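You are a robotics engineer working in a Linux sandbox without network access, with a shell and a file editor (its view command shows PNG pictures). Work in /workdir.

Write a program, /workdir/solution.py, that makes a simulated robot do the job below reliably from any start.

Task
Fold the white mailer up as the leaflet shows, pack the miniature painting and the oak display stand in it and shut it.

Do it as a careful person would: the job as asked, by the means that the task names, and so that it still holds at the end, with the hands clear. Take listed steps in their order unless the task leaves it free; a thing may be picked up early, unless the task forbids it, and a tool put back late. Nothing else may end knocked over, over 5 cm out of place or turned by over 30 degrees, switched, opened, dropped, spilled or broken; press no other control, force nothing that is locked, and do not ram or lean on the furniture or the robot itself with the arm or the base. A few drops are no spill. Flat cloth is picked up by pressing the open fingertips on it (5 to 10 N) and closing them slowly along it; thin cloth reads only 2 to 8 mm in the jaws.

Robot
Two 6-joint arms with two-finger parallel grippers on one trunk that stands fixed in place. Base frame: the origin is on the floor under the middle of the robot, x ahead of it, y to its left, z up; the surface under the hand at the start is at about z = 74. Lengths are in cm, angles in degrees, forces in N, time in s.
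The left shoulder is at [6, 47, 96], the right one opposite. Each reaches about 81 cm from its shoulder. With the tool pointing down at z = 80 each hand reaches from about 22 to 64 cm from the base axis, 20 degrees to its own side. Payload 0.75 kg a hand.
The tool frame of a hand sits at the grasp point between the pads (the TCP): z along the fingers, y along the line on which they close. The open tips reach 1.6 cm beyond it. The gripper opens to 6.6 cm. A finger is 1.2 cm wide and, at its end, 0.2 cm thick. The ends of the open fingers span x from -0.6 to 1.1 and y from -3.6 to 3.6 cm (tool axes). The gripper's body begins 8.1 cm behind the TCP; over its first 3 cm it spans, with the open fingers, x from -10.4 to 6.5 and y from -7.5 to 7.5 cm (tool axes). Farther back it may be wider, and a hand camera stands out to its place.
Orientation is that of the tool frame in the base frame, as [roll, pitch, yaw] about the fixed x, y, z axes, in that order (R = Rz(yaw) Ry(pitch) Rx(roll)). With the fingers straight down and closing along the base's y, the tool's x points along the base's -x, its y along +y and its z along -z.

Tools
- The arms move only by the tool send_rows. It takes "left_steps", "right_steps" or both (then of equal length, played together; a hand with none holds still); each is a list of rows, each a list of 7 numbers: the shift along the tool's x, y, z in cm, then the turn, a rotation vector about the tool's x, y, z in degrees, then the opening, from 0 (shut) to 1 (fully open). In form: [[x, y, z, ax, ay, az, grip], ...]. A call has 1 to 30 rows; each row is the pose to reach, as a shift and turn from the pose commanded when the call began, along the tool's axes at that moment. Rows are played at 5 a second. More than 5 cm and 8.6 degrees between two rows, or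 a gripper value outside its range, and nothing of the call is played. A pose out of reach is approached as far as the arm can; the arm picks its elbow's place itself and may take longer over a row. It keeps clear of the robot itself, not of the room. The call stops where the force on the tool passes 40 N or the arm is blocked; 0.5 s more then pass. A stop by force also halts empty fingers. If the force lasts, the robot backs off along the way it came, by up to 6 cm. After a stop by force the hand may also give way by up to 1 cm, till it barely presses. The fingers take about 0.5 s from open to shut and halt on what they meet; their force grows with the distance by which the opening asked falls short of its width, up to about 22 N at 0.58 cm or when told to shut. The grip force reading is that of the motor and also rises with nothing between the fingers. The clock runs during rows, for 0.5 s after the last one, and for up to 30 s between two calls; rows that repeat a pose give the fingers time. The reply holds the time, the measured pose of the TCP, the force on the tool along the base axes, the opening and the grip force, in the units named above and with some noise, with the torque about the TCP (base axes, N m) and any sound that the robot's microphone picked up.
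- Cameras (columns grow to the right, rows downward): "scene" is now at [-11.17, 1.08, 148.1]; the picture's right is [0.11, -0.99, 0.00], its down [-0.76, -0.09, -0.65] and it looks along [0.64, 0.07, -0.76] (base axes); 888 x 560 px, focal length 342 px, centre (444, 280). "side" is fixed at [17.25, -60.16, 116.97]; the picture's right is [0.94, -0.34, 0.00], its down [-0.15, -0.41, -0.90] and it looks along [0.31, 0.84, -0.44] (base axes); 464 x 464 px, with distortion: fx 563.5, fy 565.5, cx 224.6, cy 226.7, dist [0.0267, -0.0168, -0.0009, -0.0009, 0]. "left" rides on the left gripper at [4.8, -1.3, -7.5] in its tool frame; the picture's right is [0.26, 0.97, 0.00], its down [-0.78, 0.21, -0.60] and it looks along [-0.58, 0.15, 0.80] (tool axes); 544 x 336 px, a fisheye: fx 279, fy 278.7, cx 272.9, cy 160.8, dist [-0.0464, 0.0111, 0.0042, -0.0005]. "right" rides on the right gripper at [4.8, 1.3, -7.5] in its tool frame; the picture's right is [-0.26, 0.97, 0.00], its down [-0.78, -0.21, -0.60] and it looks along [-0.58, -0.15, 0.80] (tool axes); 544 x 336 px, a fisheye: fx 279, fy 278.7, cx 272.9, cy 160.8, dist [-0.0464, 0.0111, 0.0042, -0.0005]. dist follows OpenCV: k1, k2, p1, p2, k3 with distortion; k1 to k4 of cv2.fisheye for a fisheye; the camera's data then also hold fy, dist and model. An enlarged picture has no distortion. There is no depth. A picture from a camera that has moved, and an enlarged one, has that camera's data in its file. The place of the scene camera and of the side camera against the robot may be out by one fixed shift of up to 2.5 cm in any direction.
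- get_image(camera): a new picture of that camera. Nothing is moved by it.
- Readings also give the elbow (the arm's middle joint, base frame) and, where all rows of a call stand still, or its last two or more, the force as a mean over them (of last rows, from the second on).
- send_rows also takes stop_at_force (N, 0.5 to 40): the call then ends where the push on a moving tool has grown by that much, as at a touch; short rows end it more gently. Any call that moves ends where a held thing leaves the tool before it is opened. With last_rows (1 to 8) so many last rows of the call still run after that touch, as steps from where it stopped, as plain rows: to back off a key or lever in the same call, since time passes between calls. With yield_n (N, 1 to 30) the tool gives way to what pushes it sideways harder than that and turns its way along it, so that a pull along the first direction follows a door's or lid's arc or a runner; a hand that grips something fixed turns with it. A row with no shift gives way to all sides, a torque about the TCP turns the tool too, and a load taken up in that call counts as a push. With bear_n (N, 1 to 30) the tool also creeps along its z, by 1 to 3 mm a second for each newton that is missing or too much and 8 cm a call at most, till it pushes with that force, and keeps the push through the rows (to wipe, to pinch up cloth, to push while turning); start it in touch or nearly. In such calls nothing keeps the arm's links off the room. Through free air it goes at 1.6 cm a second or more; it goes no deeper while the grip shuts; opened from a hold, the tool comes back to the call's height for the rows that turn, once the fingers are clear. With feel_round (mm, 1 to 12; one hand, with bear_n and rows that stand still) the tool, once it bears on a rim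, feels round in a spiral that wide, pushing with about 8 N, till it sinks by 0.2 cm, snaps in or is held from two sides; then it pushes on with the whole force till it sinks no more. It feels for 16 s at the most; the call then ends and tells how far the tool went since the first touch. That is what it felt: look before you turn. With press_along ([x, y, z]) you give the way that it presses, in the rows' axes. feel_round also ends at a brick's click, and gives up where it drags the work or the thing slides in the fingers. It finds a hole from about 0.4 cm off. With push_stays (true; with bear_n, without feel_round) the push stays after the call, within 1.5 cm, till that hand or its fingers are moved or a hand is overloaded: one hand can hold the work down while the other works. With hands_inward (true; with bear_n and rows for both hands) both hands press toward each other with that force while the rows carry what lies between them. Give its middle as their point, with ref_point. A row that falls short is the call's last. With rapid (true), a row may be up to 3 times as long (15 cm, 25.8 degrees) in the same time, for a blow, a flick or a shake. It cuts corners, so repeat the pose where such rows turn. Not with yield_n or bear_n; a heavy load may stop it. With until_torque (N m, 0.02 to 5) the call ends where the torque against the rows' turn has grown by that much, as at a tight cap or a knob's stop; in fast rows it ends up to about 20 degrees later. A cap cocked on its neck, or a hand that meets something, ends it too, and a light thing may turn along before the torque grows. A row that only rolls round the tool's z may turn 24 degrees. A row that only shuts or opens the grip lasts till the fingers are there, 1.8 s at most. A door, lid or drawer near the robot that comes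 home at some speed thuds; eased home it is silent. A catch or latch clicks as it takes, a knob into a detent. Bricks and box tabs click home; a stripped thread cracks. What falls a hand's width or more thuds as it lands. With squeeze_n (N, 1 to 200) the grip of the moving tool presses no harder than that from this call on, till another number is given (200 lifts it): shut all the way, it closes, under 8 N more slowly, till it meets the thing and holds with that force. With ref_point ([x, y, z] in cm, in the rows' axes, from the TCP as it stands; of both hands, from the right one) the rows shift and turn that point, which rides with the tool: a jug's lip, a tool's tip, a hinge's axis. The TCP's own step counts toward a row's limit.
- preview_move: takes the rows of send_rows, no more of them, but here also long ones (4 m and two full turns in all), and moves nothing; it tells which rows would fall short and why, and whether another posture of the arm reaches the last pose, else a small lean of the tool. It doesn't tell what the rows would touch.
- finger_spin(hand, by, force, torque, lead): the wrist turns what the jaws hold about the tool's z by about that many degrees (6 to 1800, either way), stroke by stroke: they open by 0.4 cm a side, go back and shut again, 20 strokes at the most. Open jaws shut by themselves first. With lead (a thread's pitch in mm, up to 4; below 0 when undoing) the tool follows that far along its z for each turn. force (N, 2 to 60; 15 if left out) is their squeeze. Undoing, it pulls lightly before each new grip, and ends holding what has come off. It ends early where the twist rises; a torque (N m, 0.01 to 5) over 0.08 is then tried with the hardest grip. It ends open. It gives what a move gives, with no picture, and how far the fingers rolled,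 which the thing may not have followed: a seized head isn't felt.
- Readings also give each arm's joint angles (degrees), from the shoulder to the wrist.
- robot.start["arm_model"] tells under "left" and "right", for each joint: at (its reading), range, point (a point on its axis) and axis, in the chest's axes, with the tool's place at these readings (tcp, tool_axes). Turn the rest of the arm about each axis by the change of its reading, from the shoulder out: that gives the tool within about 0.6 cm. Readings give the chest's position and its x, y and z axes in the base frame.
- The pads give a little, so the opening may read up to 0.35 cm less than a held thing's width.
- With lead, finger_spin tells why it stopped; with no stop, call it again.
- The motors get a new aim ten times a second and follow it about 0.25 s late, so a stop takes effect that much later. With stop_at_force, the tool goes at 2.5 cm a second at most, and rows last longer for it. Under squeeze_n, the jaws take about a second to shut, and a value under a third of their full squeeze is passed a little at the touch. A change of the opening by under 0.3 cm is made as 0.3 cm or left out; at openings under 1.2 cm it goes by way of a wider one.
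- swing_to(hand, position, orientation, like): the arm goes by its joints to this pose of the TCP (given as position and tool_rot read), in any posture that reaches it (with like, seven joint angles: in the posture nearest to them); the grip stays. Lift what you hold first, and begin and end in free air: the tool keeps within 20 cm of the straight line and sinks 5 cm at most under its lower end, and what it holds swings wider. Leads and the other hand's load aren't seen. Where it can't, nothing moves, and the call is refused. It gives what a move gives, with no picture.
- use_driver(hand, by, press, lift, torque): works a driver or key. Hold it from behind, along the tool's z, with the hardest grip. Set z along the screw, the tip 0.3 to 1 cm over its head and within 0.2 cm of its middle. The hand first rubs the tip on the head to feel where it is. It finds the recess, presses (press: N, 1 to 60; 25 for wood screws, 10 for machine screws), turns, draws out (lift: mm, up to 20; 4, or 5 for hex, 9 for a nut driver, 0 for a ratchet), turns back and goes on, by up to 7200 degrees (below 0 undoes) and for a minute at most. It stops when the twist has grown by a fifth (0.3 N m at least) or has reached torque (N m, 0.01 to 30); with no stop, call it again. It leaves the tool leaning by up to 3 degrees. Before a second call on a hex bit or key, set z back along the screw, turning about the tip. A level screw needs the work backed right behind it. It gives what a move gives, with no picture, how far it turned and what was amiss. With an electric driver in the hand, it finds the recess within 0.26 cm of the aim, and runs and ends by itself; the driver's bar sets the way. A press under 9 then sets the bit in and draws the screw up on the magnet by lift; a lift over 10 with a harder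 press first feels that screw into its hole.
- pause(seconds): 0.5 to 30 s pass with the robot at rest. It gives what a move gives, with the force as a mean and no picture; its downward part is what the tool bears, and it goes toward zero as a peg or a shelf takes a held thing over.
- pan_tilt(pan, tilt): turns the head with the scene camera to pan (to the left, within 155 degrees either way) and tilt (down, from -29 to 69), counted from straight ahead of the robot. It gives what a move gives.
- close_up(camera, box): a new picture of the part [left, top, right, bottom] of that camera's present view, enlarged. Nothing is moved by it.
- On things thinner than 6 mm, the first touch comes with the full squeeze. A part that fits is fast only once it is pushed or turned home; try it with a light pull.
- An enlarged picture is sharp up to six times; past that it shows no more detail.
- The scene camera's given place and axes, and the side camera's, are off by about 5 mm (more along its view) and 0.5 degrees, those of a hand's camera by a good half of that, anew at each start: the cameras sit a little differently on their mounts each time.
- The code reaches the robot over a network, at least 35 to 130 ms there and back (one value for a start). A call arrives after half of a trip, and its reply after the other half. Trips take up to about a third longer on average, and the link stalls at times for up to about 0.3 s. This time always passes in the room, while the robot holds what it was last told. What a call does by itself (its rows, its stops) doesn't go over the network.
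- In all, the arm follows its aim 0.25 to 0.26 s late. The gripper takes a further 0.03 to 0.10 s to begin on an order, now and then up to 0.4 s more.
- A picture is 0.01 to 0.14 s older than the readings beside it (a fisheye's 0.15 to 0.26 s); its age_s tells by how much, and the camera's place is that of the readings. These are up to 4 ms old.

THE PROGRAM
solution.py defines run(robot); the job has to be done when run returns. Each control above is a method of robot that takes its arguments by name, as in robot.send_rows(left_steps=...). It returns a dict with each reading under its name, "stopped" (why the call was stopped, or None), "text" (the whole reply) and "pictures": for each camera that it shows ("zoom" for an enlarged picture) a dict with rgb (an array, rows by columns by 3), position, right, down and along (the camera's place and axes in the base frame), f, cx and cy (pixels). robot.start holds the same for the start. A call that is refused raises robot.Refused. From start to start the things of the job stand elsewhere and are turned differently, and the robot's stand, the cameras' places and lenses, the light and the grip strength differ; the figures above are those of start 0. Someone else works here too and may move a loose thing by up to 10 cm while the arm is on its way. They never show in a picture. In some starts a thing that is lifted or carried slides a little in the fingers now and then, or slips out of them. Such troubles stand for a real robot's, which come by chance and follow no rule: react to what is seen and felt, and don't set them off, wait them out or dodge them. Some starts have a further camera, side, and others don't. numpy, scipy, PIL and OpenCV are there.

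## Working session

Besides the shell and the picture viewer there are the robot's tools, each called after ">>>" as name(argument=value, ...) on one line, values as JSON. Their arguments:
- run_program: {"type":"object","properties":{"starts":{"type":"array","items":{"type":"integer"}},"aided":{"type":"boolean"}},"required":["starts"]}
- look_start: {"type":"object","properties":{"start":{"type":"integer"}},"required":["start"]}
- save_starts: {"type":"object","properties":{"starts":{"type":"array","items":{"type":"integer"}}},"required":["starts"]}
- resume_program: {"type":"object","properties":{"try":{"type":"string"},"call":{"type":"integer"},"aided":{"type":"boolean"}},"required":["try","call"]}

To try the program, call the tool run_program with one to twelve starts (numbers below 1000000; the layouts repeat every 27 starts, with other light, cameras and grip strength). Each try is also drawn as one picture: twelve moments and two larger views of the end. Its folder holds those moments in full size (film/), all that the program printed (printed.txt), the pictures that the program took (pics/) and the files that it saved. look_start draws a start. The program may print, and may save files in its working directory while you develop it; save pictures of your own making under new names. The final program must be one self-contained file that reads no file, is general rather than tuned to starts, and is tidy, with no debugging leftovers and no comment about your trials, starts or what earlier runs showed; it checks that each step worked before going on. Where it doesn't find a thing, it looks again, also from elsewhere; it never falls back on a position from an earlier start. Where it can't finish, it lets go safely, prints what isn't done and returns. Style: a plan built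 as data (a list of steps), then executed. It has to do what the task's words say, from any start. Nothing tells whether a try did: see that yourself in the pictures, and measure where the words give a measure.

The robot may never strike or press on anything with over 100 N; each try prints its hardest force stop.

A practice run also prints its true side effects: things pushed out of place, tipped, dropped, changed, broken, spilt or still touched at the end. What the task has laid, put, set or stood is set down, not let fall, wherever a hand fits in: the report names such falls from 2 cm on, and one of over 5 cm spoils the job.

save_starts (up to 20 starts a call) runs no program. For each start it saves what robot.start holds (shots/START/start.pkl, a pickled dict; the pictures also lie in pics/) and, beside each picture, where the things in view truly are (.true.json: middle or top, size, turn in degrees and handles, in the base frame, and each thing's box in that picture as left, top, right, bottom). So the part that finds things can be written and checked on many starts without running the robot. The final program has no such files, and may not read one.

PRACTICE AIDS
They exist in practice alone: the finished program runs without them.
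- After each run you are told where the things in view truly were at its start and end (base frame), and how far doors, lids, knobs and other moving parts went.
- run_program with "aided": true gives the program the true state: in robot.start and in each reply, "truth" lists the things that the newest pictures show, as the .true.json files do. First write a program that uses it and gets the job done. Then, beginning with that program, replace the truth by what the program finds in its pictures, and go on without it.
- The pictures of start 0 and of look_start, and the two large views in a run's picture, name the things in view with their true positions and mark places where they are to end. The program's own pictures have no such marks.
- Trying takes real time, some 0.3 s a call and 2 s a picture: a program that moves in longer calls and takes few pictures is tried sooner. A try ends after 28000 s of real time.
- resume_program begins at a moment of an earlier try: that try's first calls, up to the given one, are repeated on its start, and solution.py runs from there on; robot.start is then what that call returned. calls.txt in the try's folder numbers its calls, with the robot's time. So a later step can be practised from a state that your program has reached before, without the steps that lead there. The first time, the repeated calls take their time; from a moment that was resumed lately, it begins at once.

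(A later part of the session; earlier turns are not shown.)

```bash
cd /workdir && cat dev/dbg.py dev/mock.py dev/tools.py dev/sub.py dev/mk.sh
```

```text
# ---- debugging aids (never in the final file)
import pickle, builtins, sys, traceback
say = builtins.print
def log(*a):
    with open('log.txt', 'a') as f: say(*a, file=f)
def print(*a): say(*a); log('#', *a)
np.set_printoptions(precision=2, suppress=True, linewidth=200)
def vec(v, n=2): return ','.join(f'{c:.{n}f}' for c in v)
def abbr(name): return ''.join({'left': 'L', 'right': 'R', 'front': 'f', 'back': 'b', 'ear': 'E', 'outer': 'out', 'inner': 'in', 'wing': 'W'}.get(w, w) for w in name.split())
TRUE, SHOWN, ITEMS = {}, {}, {}
def absorb(reply):
    for t in reply.get('truth', []):
        if t['name'] == 'white mailer': TRUE.update(x=t['centre'][0], y=t['centre'][1], yaw=t['yaw'], tilt=t['tilt'])
        elif 'now' in t: TRUE[t['name'][13:].replace('wall top', 'top').replace(' wall', '').replace('lid wing', 'wing').replace(' flap', '')] = t['now']
        elif t['name'] in ('miniature painting', 'oak display stand'): ITEMS[t['name']] = t
def brief():
    out = []
    if 'x' in TRUE:
        b = np.array([TRUE['x'], TRUE['y'], TRUE['yaw']/5, TRUE['tilt']/3])
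        if np.abs(b-SHOWN.get('box', 99)).max() > 0.19: SHOWN['box'] = b; out.append(f"box {TRUE['x']},{TRUE['y']},{TRUE['yaw']:.0f}"+(f" tilt{TRUE['tilt']}" if TRUE['tilt'] else ''))
    out += [f'{abbr(k)}={v:.0f}' for k, v in sorted(TRUE.items()) if k in PANELS and abs(v-SHOWN.get(k, 0)) > 1.5 and not SHOWN.update({k: v})]
    for k, t in ITEMS.items():
        b = np.array([*t['centre'], t['yaw']/10, t['tilt']/10])
        if np.abs(b-SHOWN.get(k, 999)).max() > 0.15: SHOWN[k] = b; out.append(f"{k.split()[-1]} {vec(t['centre'], 1)},{t['yaw']:.0f}"+(f" tilt{t['tilt']}" if t['tilt'] else ''))
    return ' '.join(out)
def wrap(cls, name):
    def deco(f):
        old = getattr(cls, name); setattr(cls, name, lambda self, *a, **k: f(old, self, *a, **k))
    return deco
def caller():
    f = sys._getframe(2); names = []
    while f and len(names) < 2:
        if f.f_code.co_name not in ('<lambda>', '_', 'travel', 'move', '<dictcomp>', 'run', 'carry_out'): names.append(f.f_code.co_name+(f':{f.f_lineno-f.f_code.co_firstlineno}' if not names else ''))
        f = f.f_back
    return '<'.join(names[:1])
@wrap(Rig, 'call')
def _(old, self, control, **k):
    r = old(self, control, **k); absorb(r)
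    notes = [l[:170] for l in r.get('text', '').split('\n') if 'heard' in l or 'stopped in' in l or 'out of reach' in l or 'left the tool' in l]
    if notes or r.get('stopped'): log('  !', control, notes or r['stopped'][:170])
    if r.get('pictures') and control in ('get_image', 'close_up'): self.shots = getattr(self, 'shots', 0)+1
    return r
def hands(job, names):
    out = []
    for h in names:
        a = job.arms[h]; n = a.now(); B, o = (job.axes, job.origin) if job.state else (np.eye(3), np.zeros(3))
        out.append(f"{h[0]} {vec((n.tip(a.aim.side)-o)@B)} m{vec(a.miss(a.aim)@B, 1)} gap{a.gap} g{a.squeeze:.0f} F{vec(a.reading('contact_force')@B, 0)}")
    return ' | '.join(out)
@wrap(Rig, 'move')
def _(old, self, ways, **k):
    who = caller()
    try: old(self, ways, **k)
    finally: log(f"{self.last['time']:.0f}", who, hands(self, ways), brief())
@wrap(Rig, 'wait')
def _(old, self, seconds):
    old(self, seconds)
    if seconds > 1: log('  wait', brief())
LAST = {}
@wrap(Shape, 'snap')
def _(old, self, *a):
    LAST['fit'] = f = old(self, *a); LAST['best'] = max(f.hits, LAST.get('best', 0))
    if f.hits == LAST['best']: LAST['top'] = (f.hits, f.share, [f.state.get(k, 0) for k in CAMERA])
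    return f
@wrap(Eyes, 'look')
def _(old, self, camera, creases={}, picture=None):
    LAST['best'] = 0; ok = old(self, camera, creases, picture); hits, share, err = LAST['top']
    log(f"  look#{self.shots} {camera} {'ok' if ok else 'NO'} {hits} {share:.2f} err {vec(err)} at {vec([self.state[k] for k in PLACE])}"
        + (f" off {vec([self.state[k]-TRUE[k] for k in PLACE], 1)}" if 'x' in TRUE else ''),
        *(f"{abbr(k)}={self.state.get(k, 0):.0f}/{TRUE.get(k, np.nan):.0f}" for k in creases))
    return ok
@wrap(Eyes, 'picture')
def _(old, self, camera, *a):
    p = old(self, camera, *a)
    SHOTS[self.shots] = dict(camera=camera, state=dict(self.state), true=dict(TRUE), items=dict(ITEMS), job=snapshot(self), last={k: v for k, v in self.last.items() if k not in ('pictures', 'text', 'truth')})
    return p
@wrap(Eyes, 'touched')
def _(old, self, hand, height):
    a = self.arms[hand]; z = a.now().tip(a.aim.side)[2]; old(self, hand, height); log(f'  touched {hand} {z-TABLE:.2f} -> {a.now().tip(a.aim.side)[2]-TABLE:.2f}')
@wrap(Eyes, 'find_mount')
def _(old, self, hand):
    old(self, hand); log('  mount', hand, LAST['fit'].hits, self.mounts[hand][:3])
@wrap(Eyes, 'spot')
def _(old, self, thing, camera, near=None):
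    st = old(self, thing, camera, near); t = ITEMS.get(thing.name)
    log(f'  spot#{self.shots} {thing.name.split()[-1]} {camera}', st and f"{vec([st[k] for k in PLACE])} {LAST['fit'].hits} {LAST['fit'].share:.2f}", t and f"true {vec(t['centre'], 1)},{t['yaw']:.0f}")
    return st
SHOTS, CKPT = {}, {}
def snapshot(job):
    return pickle.dumps(({k: v for k, v in job.__dict__.items() if k not in ('robot', 'last', 'arms', 'scene', 'load')},
                         job.scene and {k: v for k, v in job.scene.items() if k != 'rgb'},
                         {h: {k: (v.__dict__ if k == 'aim' else v) for k, v in a.__dict__.items() if k != 'rig'} for h, a in job.arms.items()}))
def restore(job, raw):
    own, scene, arms = pickle.loads(raw); job.__dict__.update(own); job.scene = scene and {**scene, 'rgb': np.zeros((560, 888, 3))}
    for h, d in arms.items(): job.arms[h].__dict__.update({**d, 'aim': Aim(**d['aim'])})
def run(robot):
    job = Job(robot); first = 0; absorb(robot.start)
    if robot.start['time'] > 0.05:
        t = min(SAVED, key=lambda k: abs(k-robot.start['time'])); first, raw = SAVED[t]; restore(job, raw); job.shots = 0
        CKPT.update({k: v for k, v in SAVED.items() if k <= t}); log('resumed', t, robot.start['time'])
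    try:
        for i, step in list(enumerate(PLAN))[first:globals().get('UNTIL')]:
            job.wait(0.5); CKPT[round(job.last['time'], 1)] = (i, snapshot(job)); pickle.dump(CKPT, open('ckpt.pkl', 'wb')); log('==', i, step.what, f"t={job.last['time']:.0f}")
            if not carry_out(job, step):
                print('Not done:', i, step.what); break
        else:
            print('All done.'); job.wait(0.5); CKPT[round(job.last['time'], 1)] = (i+1, snapshot(job))
        if job.state: job.picture('scene', None, 20)
    except Exception:
        print(traceback.format_exc()[-900:])
    finally:
        pickle.dump(SHOTS, open('shots.pkl', 'wb')); pickle.dump(CKPT, open('ckpt.pkl', 'wb'))
        log('end', ' '.join(f'{abbr(k)}={v:.0f}' for k, v in TRUE.items()))
"""mock.py starts [first step [last]]: runs the final build on an ideal arm; prints reach, joint margins and clearances per step."""
import sys, pickle, json, numpy as np
from scipy.spatial import cKDTree
G = {'__name__': 'sol'}; exec(''.join(open(f'/workdir/dev/{n}.py').read() for n in ('core', 'vis', 'eyes', 'hands', 'fold', 'plan')), G); globals().update({k: v for k, v in G.items() if not k.startswith('__')})
def boxpts(x, y, b, d=1.0):
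    g = np.stack(np.meshgrid(*[np.linspace(u, v, max(2, int(abs(v-u)/d)+1)) for u, v in (x, y, b)]), -1).reshape(-1, 3); g[:, 2] = 1.62-g[:, 2]; return g
BODYPTS = {h: dict(rail=boxpts((-3.2, 3.2), (-7.5, 7.5), (8.8, 11.8), 1.5), d405=boxpts((-10.4, -3), (-2.5, 2.5), (11, 15.5), 1.5),
    cam=boxpts((3, 6.5), (-3, .5) if h == 'left' else (-.5, 3), (9, 11), 1.5), wrist=boxpts((-2.8, 2.8), (-2.8, 2.8), (11.8, 24), 2)) for h in HANDS}
class Mock:
    class Refused(Exception): pass
    def __init__(s, st):
        s.start = st; s.t = 0; s.pose = {h: (np.array(st[h+'_position']), Rot.from_euler('xyz', st[h+'_tool_rot'], degrees=True).as_matrix()) for h in HANDS}; s.gap = dict.fromkeys(HANDS, 6.6)
        s.q = {h: np.delete(np.array(st[h+'_joint angles'], float), 2) for h in HANDS}; s.worst = {}; s.job = None; s.on = True
    def reply(s):
        r = dict(time=s.t, stopped=None, text='click', pictures={'scene': {}})
        for h in HANDS:
            r.update({h+'_position': s.pose[h][0], h+'_tool_rot': Rot.from_matrix(s.pose[h][1]).as_euler('xyz', degrees=True), h+'_finger_gap': s.gap[h], h+'_joint angles': np.insert(s.q[h], 2, 0), h+'_contact_force': [0, 0, 0], h+'_gripper_force': 5})
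        return r
    def note(s, key, v, what=''):
        if v < s.worst.get(key, (1e9,))[0]:
            f = sys._getframe(); 
            while f.f_code.co_filename != '<string>' or f.f_code.co_name in ('call', 'send', 'move', 'travel', 'swing', 'swing_joints'): f = f.f_back
            s.worst[key] = (v, f'{what}@{f.f_code.co_name}:{f.f_lineno-f.f_code.co_firstlineno}')
    def check(s):
        pts = {h: {k: v@s.pose[h][1].T+s.pose[h][0] for k, v in BODYPTS[h].items()} for h in HANDS}
        for h in HANDS:
            j = chain(h, s.q[h])[2]; line = np.concatenate([np.linspace(j[1], j[2], 8), np.linspace(j[2], j[3], 10)])
            pts[h]['arm'] = (line[:, None]+3.5*np.array([[1, 0, 0], [-1, 0, 0], [0, 1, 0], [0, -1, 0], [0, 0, 1], [0, 0, -1]])).reshape(-1, 3)[18:]
            q = s.q[h]; m = np.minimum(q-LOW, HIGH-q); s.note(h[0]+' limit', m.min(), f'j{m.argmin()}'); s.note(h[0]+' q4', abs(q[4]))
            s.note(h[0]+' stretch', 60.6-np.linalg.norm(j[3]-SHOULDER[h]))
            for k, P in pts[h].items():
                s.note(h[0]+' table', P[:, 2].min()-74, k)
                s.note(h[0]+' plate', np.hypot(np.maximum(P[:, 0]-17, 0), np.maximum(P[:, 2]-83.3, 0)).min(), k)
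                s.note(h[0]+' counter', np.hypot(np.maximum(P[:, 1]+38, 0), np.maximum(P[:, 2]-91, 0)).min(), k)
                s.note(h[0]+' leaflet', np.hypot(np.maximum(62-P[:, 0], 0), np.maximum(np.abs(P[:, 1]-11)-21, 0)).min(), k)
        A, B = (np.concatenate(list(pts[h].values())) for h in HANDS); s.note('hands', cKDTree(A).query(B)[0].min())
    def send_rows(s, left_steps=None, right_steps=None, **o):
        st = {h: (r, *s.pose[h]) for h, r in (('left', left_steps), ('right', right_steps)) if r}
        n = len(next(iter(st.values()))[0])
        for i in range(n):
            for h, (r, p, R) in st.items():
                s.pose[h] = (p+R@r[i][:3], R@turn(r[i][3:6])); s.q[h] = ik(h, *s.pose[h], s.q[h]); s.gap[h] = NOTED[h][-1].gap
            if s.on and (i % 2 or i == n-1): s.check()
        s.t += n*0.2+0.5; return s.reply()
    def swing_to(s, hand, position, orientation, like):
        q0, q1 = s.q[hand], ik(hand, np.array(position), Rot.from_euler('xyz', orientation, degrees=True).as_matrix(), np.delete(np.array(like), 2))
        for f in np.linspace(0.1, 1, 10):
            s.q[hand] = q0+f*(q1-q0); s.pose[hand] = chain(hand, s.q[hand])[:2]
            if s.on: s.check()
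        s.t += 2; return s.reply()
    def get_image(s, camera): return s.reply()
    def pan_tilt(s, **k): return s.reply()
    def pause(s, seconds): s.t += seconds; return s.reply()
G['SAG'][:] = 0; G['LAG'][:] = 0; G['STIFF'][:] = 1e9
NOTED = {}; _rows = Arm.rows
def rows(self, aims): NOTED[self.name] = aims; return _rows(self, aims)
Arm.rows = rows
for k in ('look', 'measure', 'find_mount', 'touched', 'picture', 'confirm', 'in_hand'): setattr(Job, k, lambda *a, **k: True)
def search_mailer(j, camera): j.state = dict(WORLD['white mailer'])
def spot(j, thing, camera, near=None): return dict(WORLD[thing.name])
_let = Job.let_go
def let_go(j, gap):
    a = j.arms[j.load.hand].aim; WORLD[j.load.name] = dict(x=a.at[0], y=a.at[1], yaw=np.degrees(np.arctan2(-a.R[0, 1], a.R[1, 1]))); _let(j, gap)
Job.search_mailer, Job.spot, Job.let_go = search_mailer, spot, let_go
LIM = {'limit': 6, 'q4': 12, 'stretch': 2.5, 'table': 1.2, 'plate': 2.5, 'counter': 2, 'leaflet': 2, 'hands': 2.5}
first, last = (int(sys.argv[2]) if len(sys.argv) > 2 else 0), (int(sys.argv[3]) if len(sys.argv) > 3 else 99)
for n in (sys.argv[1].split(',') if sys.argv[1] != 'all' else [k for k in range(27) if k != 14]):
    st = pickle.load(open(f'/workdir/shots/{n}/start.pkl', 'rb')); truth = json.load(open(f'/workdir/shots/{n}/pics/000_scene.true.json'))
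    if isinstance(truth, dict): truth = next(v for v in truth.values() if isinstance(v, list))
    WORLD = {t['name']: dict(x=t['centre'][0], y=t['centre'][1], yaw=t['yaw']) for t in truth if 'centre' in t and 'yaw' in t}
    if not all(k in WORLD for k in ('white mailer', 'miniature painting', 'oak display stand')): print(n, 'hidden'); continue
    m = Mock(st); j = m.job = Job(m)
    for i, step in enumerate(PLAN[:last+1]):
        m.on = i >= first; m.worst = {}; ok = carry_out(j, step)
        notes = '; '.join(f'{k} {v:.1f} {w}' for k, (v, w) in m.worst.items() if v < LIM[k.split()[-1]])
        if notes or not ok: print(f'start {n} step {i} t={m.t:.0f}:', notes)
        if not ok: break
    print(f'start {n} total {m.t:.0f}') if last == 99 else None
import json, glob, os, pickle
for _n in ('core', 'vis', 'eyes'): exec(open(f'/workdir/dev/{_n}.py').read())
np.set_printoptions(precision=2, suppress=True, linewidth=200)
def load(png):
    d = json.load(open(png[:-4]+'.json')); d['rgb'] = cv2.imread(png)[..., ::-1].copy(); return d
def draw(shape, state, scale=1.5, reach=0.12):
    view = shape.view; px, _, _, _, drop, shown = shape.across(state, reach)
    im = cv2.resize(view.rgb[..., ::-1].astype(np.uint8), None, fx=scale, fy=scale, interpolation=cv2.INTER_CUBIC)
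    for p, on, vis in zip(px, drop.max(1) > 0.12, shown):
        if vis: cv2.circle(im, tuple(int(v) for v in (p*scale-0.5)*16), 22, (0, 200, 0) if on else (0, 0, 255), -1, cv2.LINE_AA, 4)
    return im
def grid(ims, cols, w):
    ims = [cv2.resize(i, (w, int(w*ims[0].shape[0]/ims[0].shape[1])), interpolation=cv2.INTER_AREA) for i in ims]
    while len(ims) % cols: ims.append(ims[0]*0)
    cv2.imwrite('/workdir/tmp/a.png', np.vstack([np.hstack(ims[i:i+cols]) for i in range(0, len(ims), cols)]))
def files(run):
    """look number -> picture file"""
    calls = [l.split() for l in open(f'/workdir/runs/{run}/calls.txt') if l[0].isdigit()]
    return [c for c in calls if 'get_image' in ' '.join(c) or 'close_up' in ' '.join(c)]
def shot(run, n, cls=None):
    """(eyes as they were before that look, picture, record)"""
    s = pickle.load(open(f'/workdir/runs/{run}/shots.pkl', 'rb'))[n]
    class R: start = s['last']
    e = (cls or Eyes)(R); own, scene, arms = pickle.loads(s['job']); e.__dict__.update(own)
    for h, d in arms.items(): e.arms[h].__dict__.update({**d, 'aim': Aim(**d['aim'])})
    pic = load(picfile(run, n)); e.picture = lambda *a: pic
    return e, pic, s
def picfile(run, n):
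    fs = sorted((f for f in glob.glob(f'/workdir/runs/{run}/pics/*.png') if not os.path.basename(f).startswith('000')), key=lambda f: int(os.path.basename(f).split('_')[0]))
    return fs[n-1]
def sub(f, a, b, n=1):
    s = open(f'/workdir/dev/{f}.py').read(); assert s.count(a) == n, (f, a, s.count(a)); open(f'/workdir/dev/{f}.py', 'w').write(s.replace(a, b))
def swap(f, first, last, new):
    s = open(f'/workdir/dev/{f}.py').read(); a = s.index(first); b = s.index(last, a+1); open(f'/workdir/dev/{f}.py', 'w').write(s[:a]+new+s[b:])
#!/bin/sh
# mk.sh final | mk.sh dev ['extra python'] [RUN_START]: builds solution.py; with RUN_START (e.g. 061_start4) embeds its checkpoints
cd /workdir; cat dev/core.py dev/vis.py dev/eyes.py dev/hands.py dev/fold.py dev/plan.py > solution.py
[ "$1" = dev ] && { cat dev/dbg.py >> solution.py; echo "$2" >> solution.py; }
[ -n "$3" ] && python3 - $3 <<'P'
import sys,pickle,base64,zlib
d='/workdir/runs/'+sys.argv[1]; raw=open(d+'/ckpt.pkl','rb').read(); ck=pickle.loads(raw)
open('/workdir/solution.py','a').write(f"\nimport base64, zlib\nSAVED = pickle.loads(zlib.decompress(base64.b64decode({base64.b64encode(zlib.compress(raw))!r})))\n")
calls=[l.split() for l in open(d+'/calls.txt') if l[0].isdigit()]
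print(sys.argv[1], '; '.join(f"{v[0]}@{min((c for c in calls if 'pause' in ' '.join(c)),key=lambda c:abs(float(c[1])-t))[0]}" for t,v in list(ck.items())))
P
python3 -m py_compile solution.py
```

```bash
cd /workdir && for s in 0 7; do awk '/^== 6/,/^== 7/' runs/062_start$s/log.txt | cut -c1-170 | head -50; echo; done
```

```text
== 6 fold the front wall up t=289
293 straddle:9 l 4.04,-5.25,7.08 m-0.0,-0.0,-0.1 gap6.6 g0 F-20,-0,1 
294 straddle:10 l 4.11,-5.27,2.99 m-0.1,-0.0,0.0 gap6.6 g0 F5,2,5 
  look#39 left ok 114 0.62 err 0.31,0.22,-0.04,0.16,0.10,0.12 at 33.17,7.89,-68.57 off -0.2,-0.8,-0.6 f=-1/0
296 land:2 l 4.37,-5.12,1.50 m-0.4,-0.2,-0.2 gap6.6 g0 F-19,-1,4 
298 land:3 l 4.22,-5.17,0.50 m-0.2,-0.1,-0.2 gap6.6 g0 F6,1,4 
  touched left 0.50 -> 0.43
299 straddle:16 l 4.10,-5.24,0.22 m-0.1,-0.1,0.1 gap6.6 g0 F5,2,23 
300 straddle:17 l 4.01,-5.34,0.24 m-0.0,0.0,0.1 gap6.27 g8 F19,-1,12 box 33.3,8.7,-69
304 straddle:26 l 3.76,-5.83,0.28 m0.2,0.5,0.0 gap4.27 g0 F-15,-8,14 f=8
308 straddle:29 l 4.02,-5.54,0.20 m-0.0,0.2,0.1 gap6.56 g0 F-0,-1,9 box 33.6,8.9,-68
309 rise:2 l 3.96,-5.18,9.44 m0.0,-0.1,0.6 gap6.56 g0 F-4,0,-9 
# Try 1 to fold the front wall up: the front wall slipped from the fingers
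310 withdraw:5 l 4.01,-8.39,9.43 m-0.1,-0.1,-0.1 gap6.56 g0 F-1,-0,-0 
312 withdraw:11 l 3.94,-8.60,14.39 m0.1,-0.0,0.4 gap6.56 g0 F-2,1,-8 
312 withdraw:11 l 3.94,-8.60,14.43 m0.1,-0.0,0.4 gap6.56 g0 F25,0,-1 
315 withdraw:11 l -20.97,-8.74,18.70 m-0.0,0.1,0.1 gap6.56 g0 F15,-1,0 
  look#40 scene ok 323 0.78 err 0.01,-0.00,0.00,0.01,-0.02,0.03 at 33.62,8.29,-68.59 off 0.0,-0.6,-0.6 f=9/8
323 straddle:9 l 3.82,-5.28,7.01 m0.2,-0.0,-0.0 gap6.56 g0 F-21,-0,0 
324 straddle:10 l 3.89,-5.28,2.80 m0.1,-0.0,0.2 gap6.56 g0 F6,0,5 
  look#41 left ok 115 0.62 err 0.31,0.01,-0.01,0.11,0.01,0.26 at 33.38,8.27,-68.82 off -0.2,-0.6,-0.8 f=8/8
326 land:2 l 4.15,-5.20,1.38 m-0.2,-0.1,-0.1 gap6.56 g0 F-19,-1,5 
327 land:3 l 4.00,-5.45,0.29 m-0.0,0.1,0.0 gap6.56 g0 F-1,-1,4 
  touched left 0.29 -> 0.30
328 straddle:16 l 4.00,-5.36,0.21 m-0.0,0.1,0.1 gap6.6 g1 F5,1,23 
330 straddle:17 l 4.00,-5.37,0.22 m0.0,0.1,0.1 gap6.15 g8 F5,-2,11 box 33.5,8.9,-69
334 straddle:26 l 3.90,-5.65,0.37 m0.1,0.3,-0.1 gap5.51 g8 F-18,-9,18 box 33.7,9.0,-68 f=60
337 straddle:29 l 4.03,-5.47,0.21 m-0.0,0.2,0.1 gap6.58 g0 F5,-1,9 f=26
338 straddle:16 l 4.03,-5.47,0.21 m-0.0,0.2,0.1 gap6.58 g0 F17,-3,7 
339 straddle:17 l 3.98,-5.68,0.19 m0.0,0.4,0.1 gap4.61 g3 F-7,-1,9 f=32
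344 straddle:26 l 3.76,-5.68,0.49 m0.2,0.4,-0.2 gap3.67 g4 F-20,-8,9 box 33.5,9.0,-69 f=95
347 straddle:29 l 4.05,-5.52,0.20 m-0.0,0.2,0.1 gap6.54 g0 F6,-1,9 box 33.7,8.9,-69 f=45
348 straddle:16 l 3.89,-5.49,0.22 m0.1,0.2,0.1 gap6.54 g0 F13,-1,4 
350 straddle:17 l 3.93,-5.75,0.20 m0.1,0.4,0.1 gap4.27 g0 F-10,-1,8 box 33.5,8.9,-69
351 straddle:21 l 3.91,-5.88,0.21 m0.1,0.6,0.1 gap2.86 g1 F-17,-3,8 f=56
352 straddle:21 l 3.93,-5.87,0.20 m0.1,0.6,0.1 gap1.39 g1 F-21,-4,10 f=71
354 straddle:21 l 3.97,-5.89,0.20 m0.0,0.6,0.1 gap0.27 g11 F-20,-4,10 f=84
355 fold_front:6 l 3.90,-5.61,0.18 m0.1,-0.0,0.2 gap1.0 g1 F22,0,-5 box 34.0,9.1,-69 f=75
356 fold_front:7 l 3.71,-5.69,0.95 m0.3,-0.0,0.5 gap1.02 g1 F1,0,-9 box 33.9,9.2,-69 tilt3 b=2 f=71
358 grip:2 l 3.85,-5.67,1.15 m0.2,-0.0,0.3 gap0.2 g22 F10,2,-7 box 33.6,9.0,-69 tilt4 f=82
363 fold_front:9 l 4.14,-4.76,1.77 m-0.1,0.1,-0.8 gap0.36 g22 F-22,-11,20 box 34.3,9.0,-68 tilt7 b=7 f=126
  wait box 34.3,9.3,-68 tilt1 b=1 f=137 LfE=-4 RfE=-4
384 fold_front:11 l 3.54,-5.66,0.47 m0.5,-0.1,1.0 gap0.2 g22 F19,2,-3 box 33.5,9.3,-68 f=84 LfE=-1 RfE=-1
385 fold_front:13 l 4.00,-5.84,0.97 m-0.0,0.1,0.5 gap2.5 g0 F-5,0,-8 f=81
386 fold_front:14 l 3.99,-6.85,10.02 m0.0,0.1,0.4 gap2.5 g0 F-2,0,-8 
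388 aside:3 l -20.23,10.45,19.09 m-0.0,0.2,-0.1 gap6.6 g0 F10,11,-1 
  look#42 scene ok 329 0.77 err -0.02,-0.01,0.00,0.01,-0.02,-0.00 at 33.58,8.75,-68.46 off 0.1,-0.6,-0.5 f=81/81
== 7 raise the back wall t=390

== 6 fold the front wall up t=276
281 straddle:9 l 4.06,-5.21,6.97 m-0.1,-0.1,0.0 gap6.61 g0 F-18,0,1 
282 straddle:10 l 4.06,-5.25,3.04 m-0.1,-0.0,-0.0 gap6.61 g0 F4,0,5 
  look#41 left ok 119 0.65 err 0.20,0.10,0.02,-0.17,0.09,0.20 at 33.37,7.97,-68.21 off -0.2,-0.4,-1.2 f=-1/0
284 land:2 l 4.13,-5.19,1.47 m-0.1,-0.1,-0.2 gap6.61 g0 F-16,-2,4 
285 land:3 l 3.85,-5.20,0.27 m0.1,-0.1,0.0 gap6.61 g0 F-6,-1,4 
  touched left 0.27 -> 0.28
286 straddle:16 l 3.84,-5.17,0.21 m0.2,-0.1,0.1 gap6.61 g0 F-1,1,28 
287 straddle:17 l 3.84,-5.21,0.21 m0.2,-0.1,0.1 gap6.33 g8 F2,-1,15 
292 straddle:26 l 3.98,-5.71,0.40 m0.0,0.4,-0.1 gap5.6 g8 F-16,-9,20 f=52
295 straddle:29 l 4.06,-5.54,0.20 m-0.1,0.2,0.1 gap6.58 g0 F3,-1,9 box 33.8,8.5,-67 f=22
296 straddle:16 l 4.07,-5.54,0.20 m-0.1,0.2,0.1 gap6.58 g0 F9,-3,5 
297 straddle:17 l 4.04,-5.67,0.19 m-0.0,0.4,0.1 gap5.18 g8 F-4,-2,10 
302 straddle:26 l 4.09,-5.70,0.91 m-0.1,0.4,-0.6 gap4.42 g7 F-13,-7,13 f=78
306 straddle:29 l 4.01,-5.35,0.21 m-0.0,0.1,0.1 gap6.61 g0 F1,-0,10 f=38
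306 straddle:16 l 4.01,-5.37,0.21 m-0.0,0.1,0.1 gap6.58 g0 F18,-1,5 
308 straddle:17 l 4.01,-5.54,0.20 m-0.0,0.2,0.1 gap4.42 g0 F2,-0,10 
310 straddle:21 l 3.99,-5.69,0.20 m0.0,0.4,0.1 gap2.94 g3 F-4,-0,9 box 33.6,8.4,-67 f=55
311 straddle:21 l 4.02,-5.73,0.20 m-0.0,0.4,0.1 gap1.74 g3 F-2,-2,11 f=68
  ! send_rows ['stopped in row 3 (left hand): the held thing left the tool; the commanded pose is now the measured one']
314 straddle:21 l 4.02,-5.79,0.20 m-0.0,0.5,0.1 gap0.39 g3 F-2,-2,12 box 33.5,8.3,-68 f=81
316 straddle:21 l 4.05,-5.62,0.21 m-0.0,0.3,0.1 gap0.28 g11 F-18,-5,8 box 33.7,8.3,-68 f=83
317 fold_front:6 l 4.04,-5.62,0.17 m-0.0,-0.0,0.2 gap1.04 g1 F18,2,0 box 34.1,8.5,-68 f=75
318 fold_front:7 l 3.71,-5.58,0.89 m0.3,-0.1,0.6 gap1.04 g1 F-2,0,-9 box 34.1,8.8,-68 tilt3 b=2 f=72
319 grip:2 l 4.07,-5.56,1.20 m-0.1,-0.1,0.2 gap0.2 g28 F-3,-1,-6 box 33.8,8.4,-68 tilt4 f=82
325 fold_front:9 l 4.35,-4.82,2.16 m-0.4,0.2,-1.2 gap0.31 g29 F-21,-13,23 box 34.4,8.4,-67 tilt9 b=9 f=124
  wait box 34.4,8.9,-68 tilt1 b=0 f=136 LfE=-4 RfE=-4
345 fold_front:11 l 3.66,-5.77,0.49 m0.3,-0.0,1.0 gap0.2 g28 F13,2,-3 box 33.5,8.7,-67 f=84 LfE=-1 RfE=-1
346 fold_front:13 l 4.05,-5.71,1.14 m-0.0,-0.1,0.3 gap2.49 g0 F-2,0,-8 f=81
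348 fold_front:14 l 4.02,-6.77,10.25 m-0.0,0.0,0.1 gap2.49 g0 F-2,1,-8 
350 aside:3 l -20.21,10.85,18.88 m-0.2,0.1,0.1 gap6.58 g0 F9,10,-2 
  look#42 scene ok 270 0.63 err -0.03,-0.04,-0.00,0.01,-0.01,0.17 at 33.40,8.23,-68.30 off -0.1,-0.4,-1.3 f=82/81
== 7 raise the back wall t=351
```

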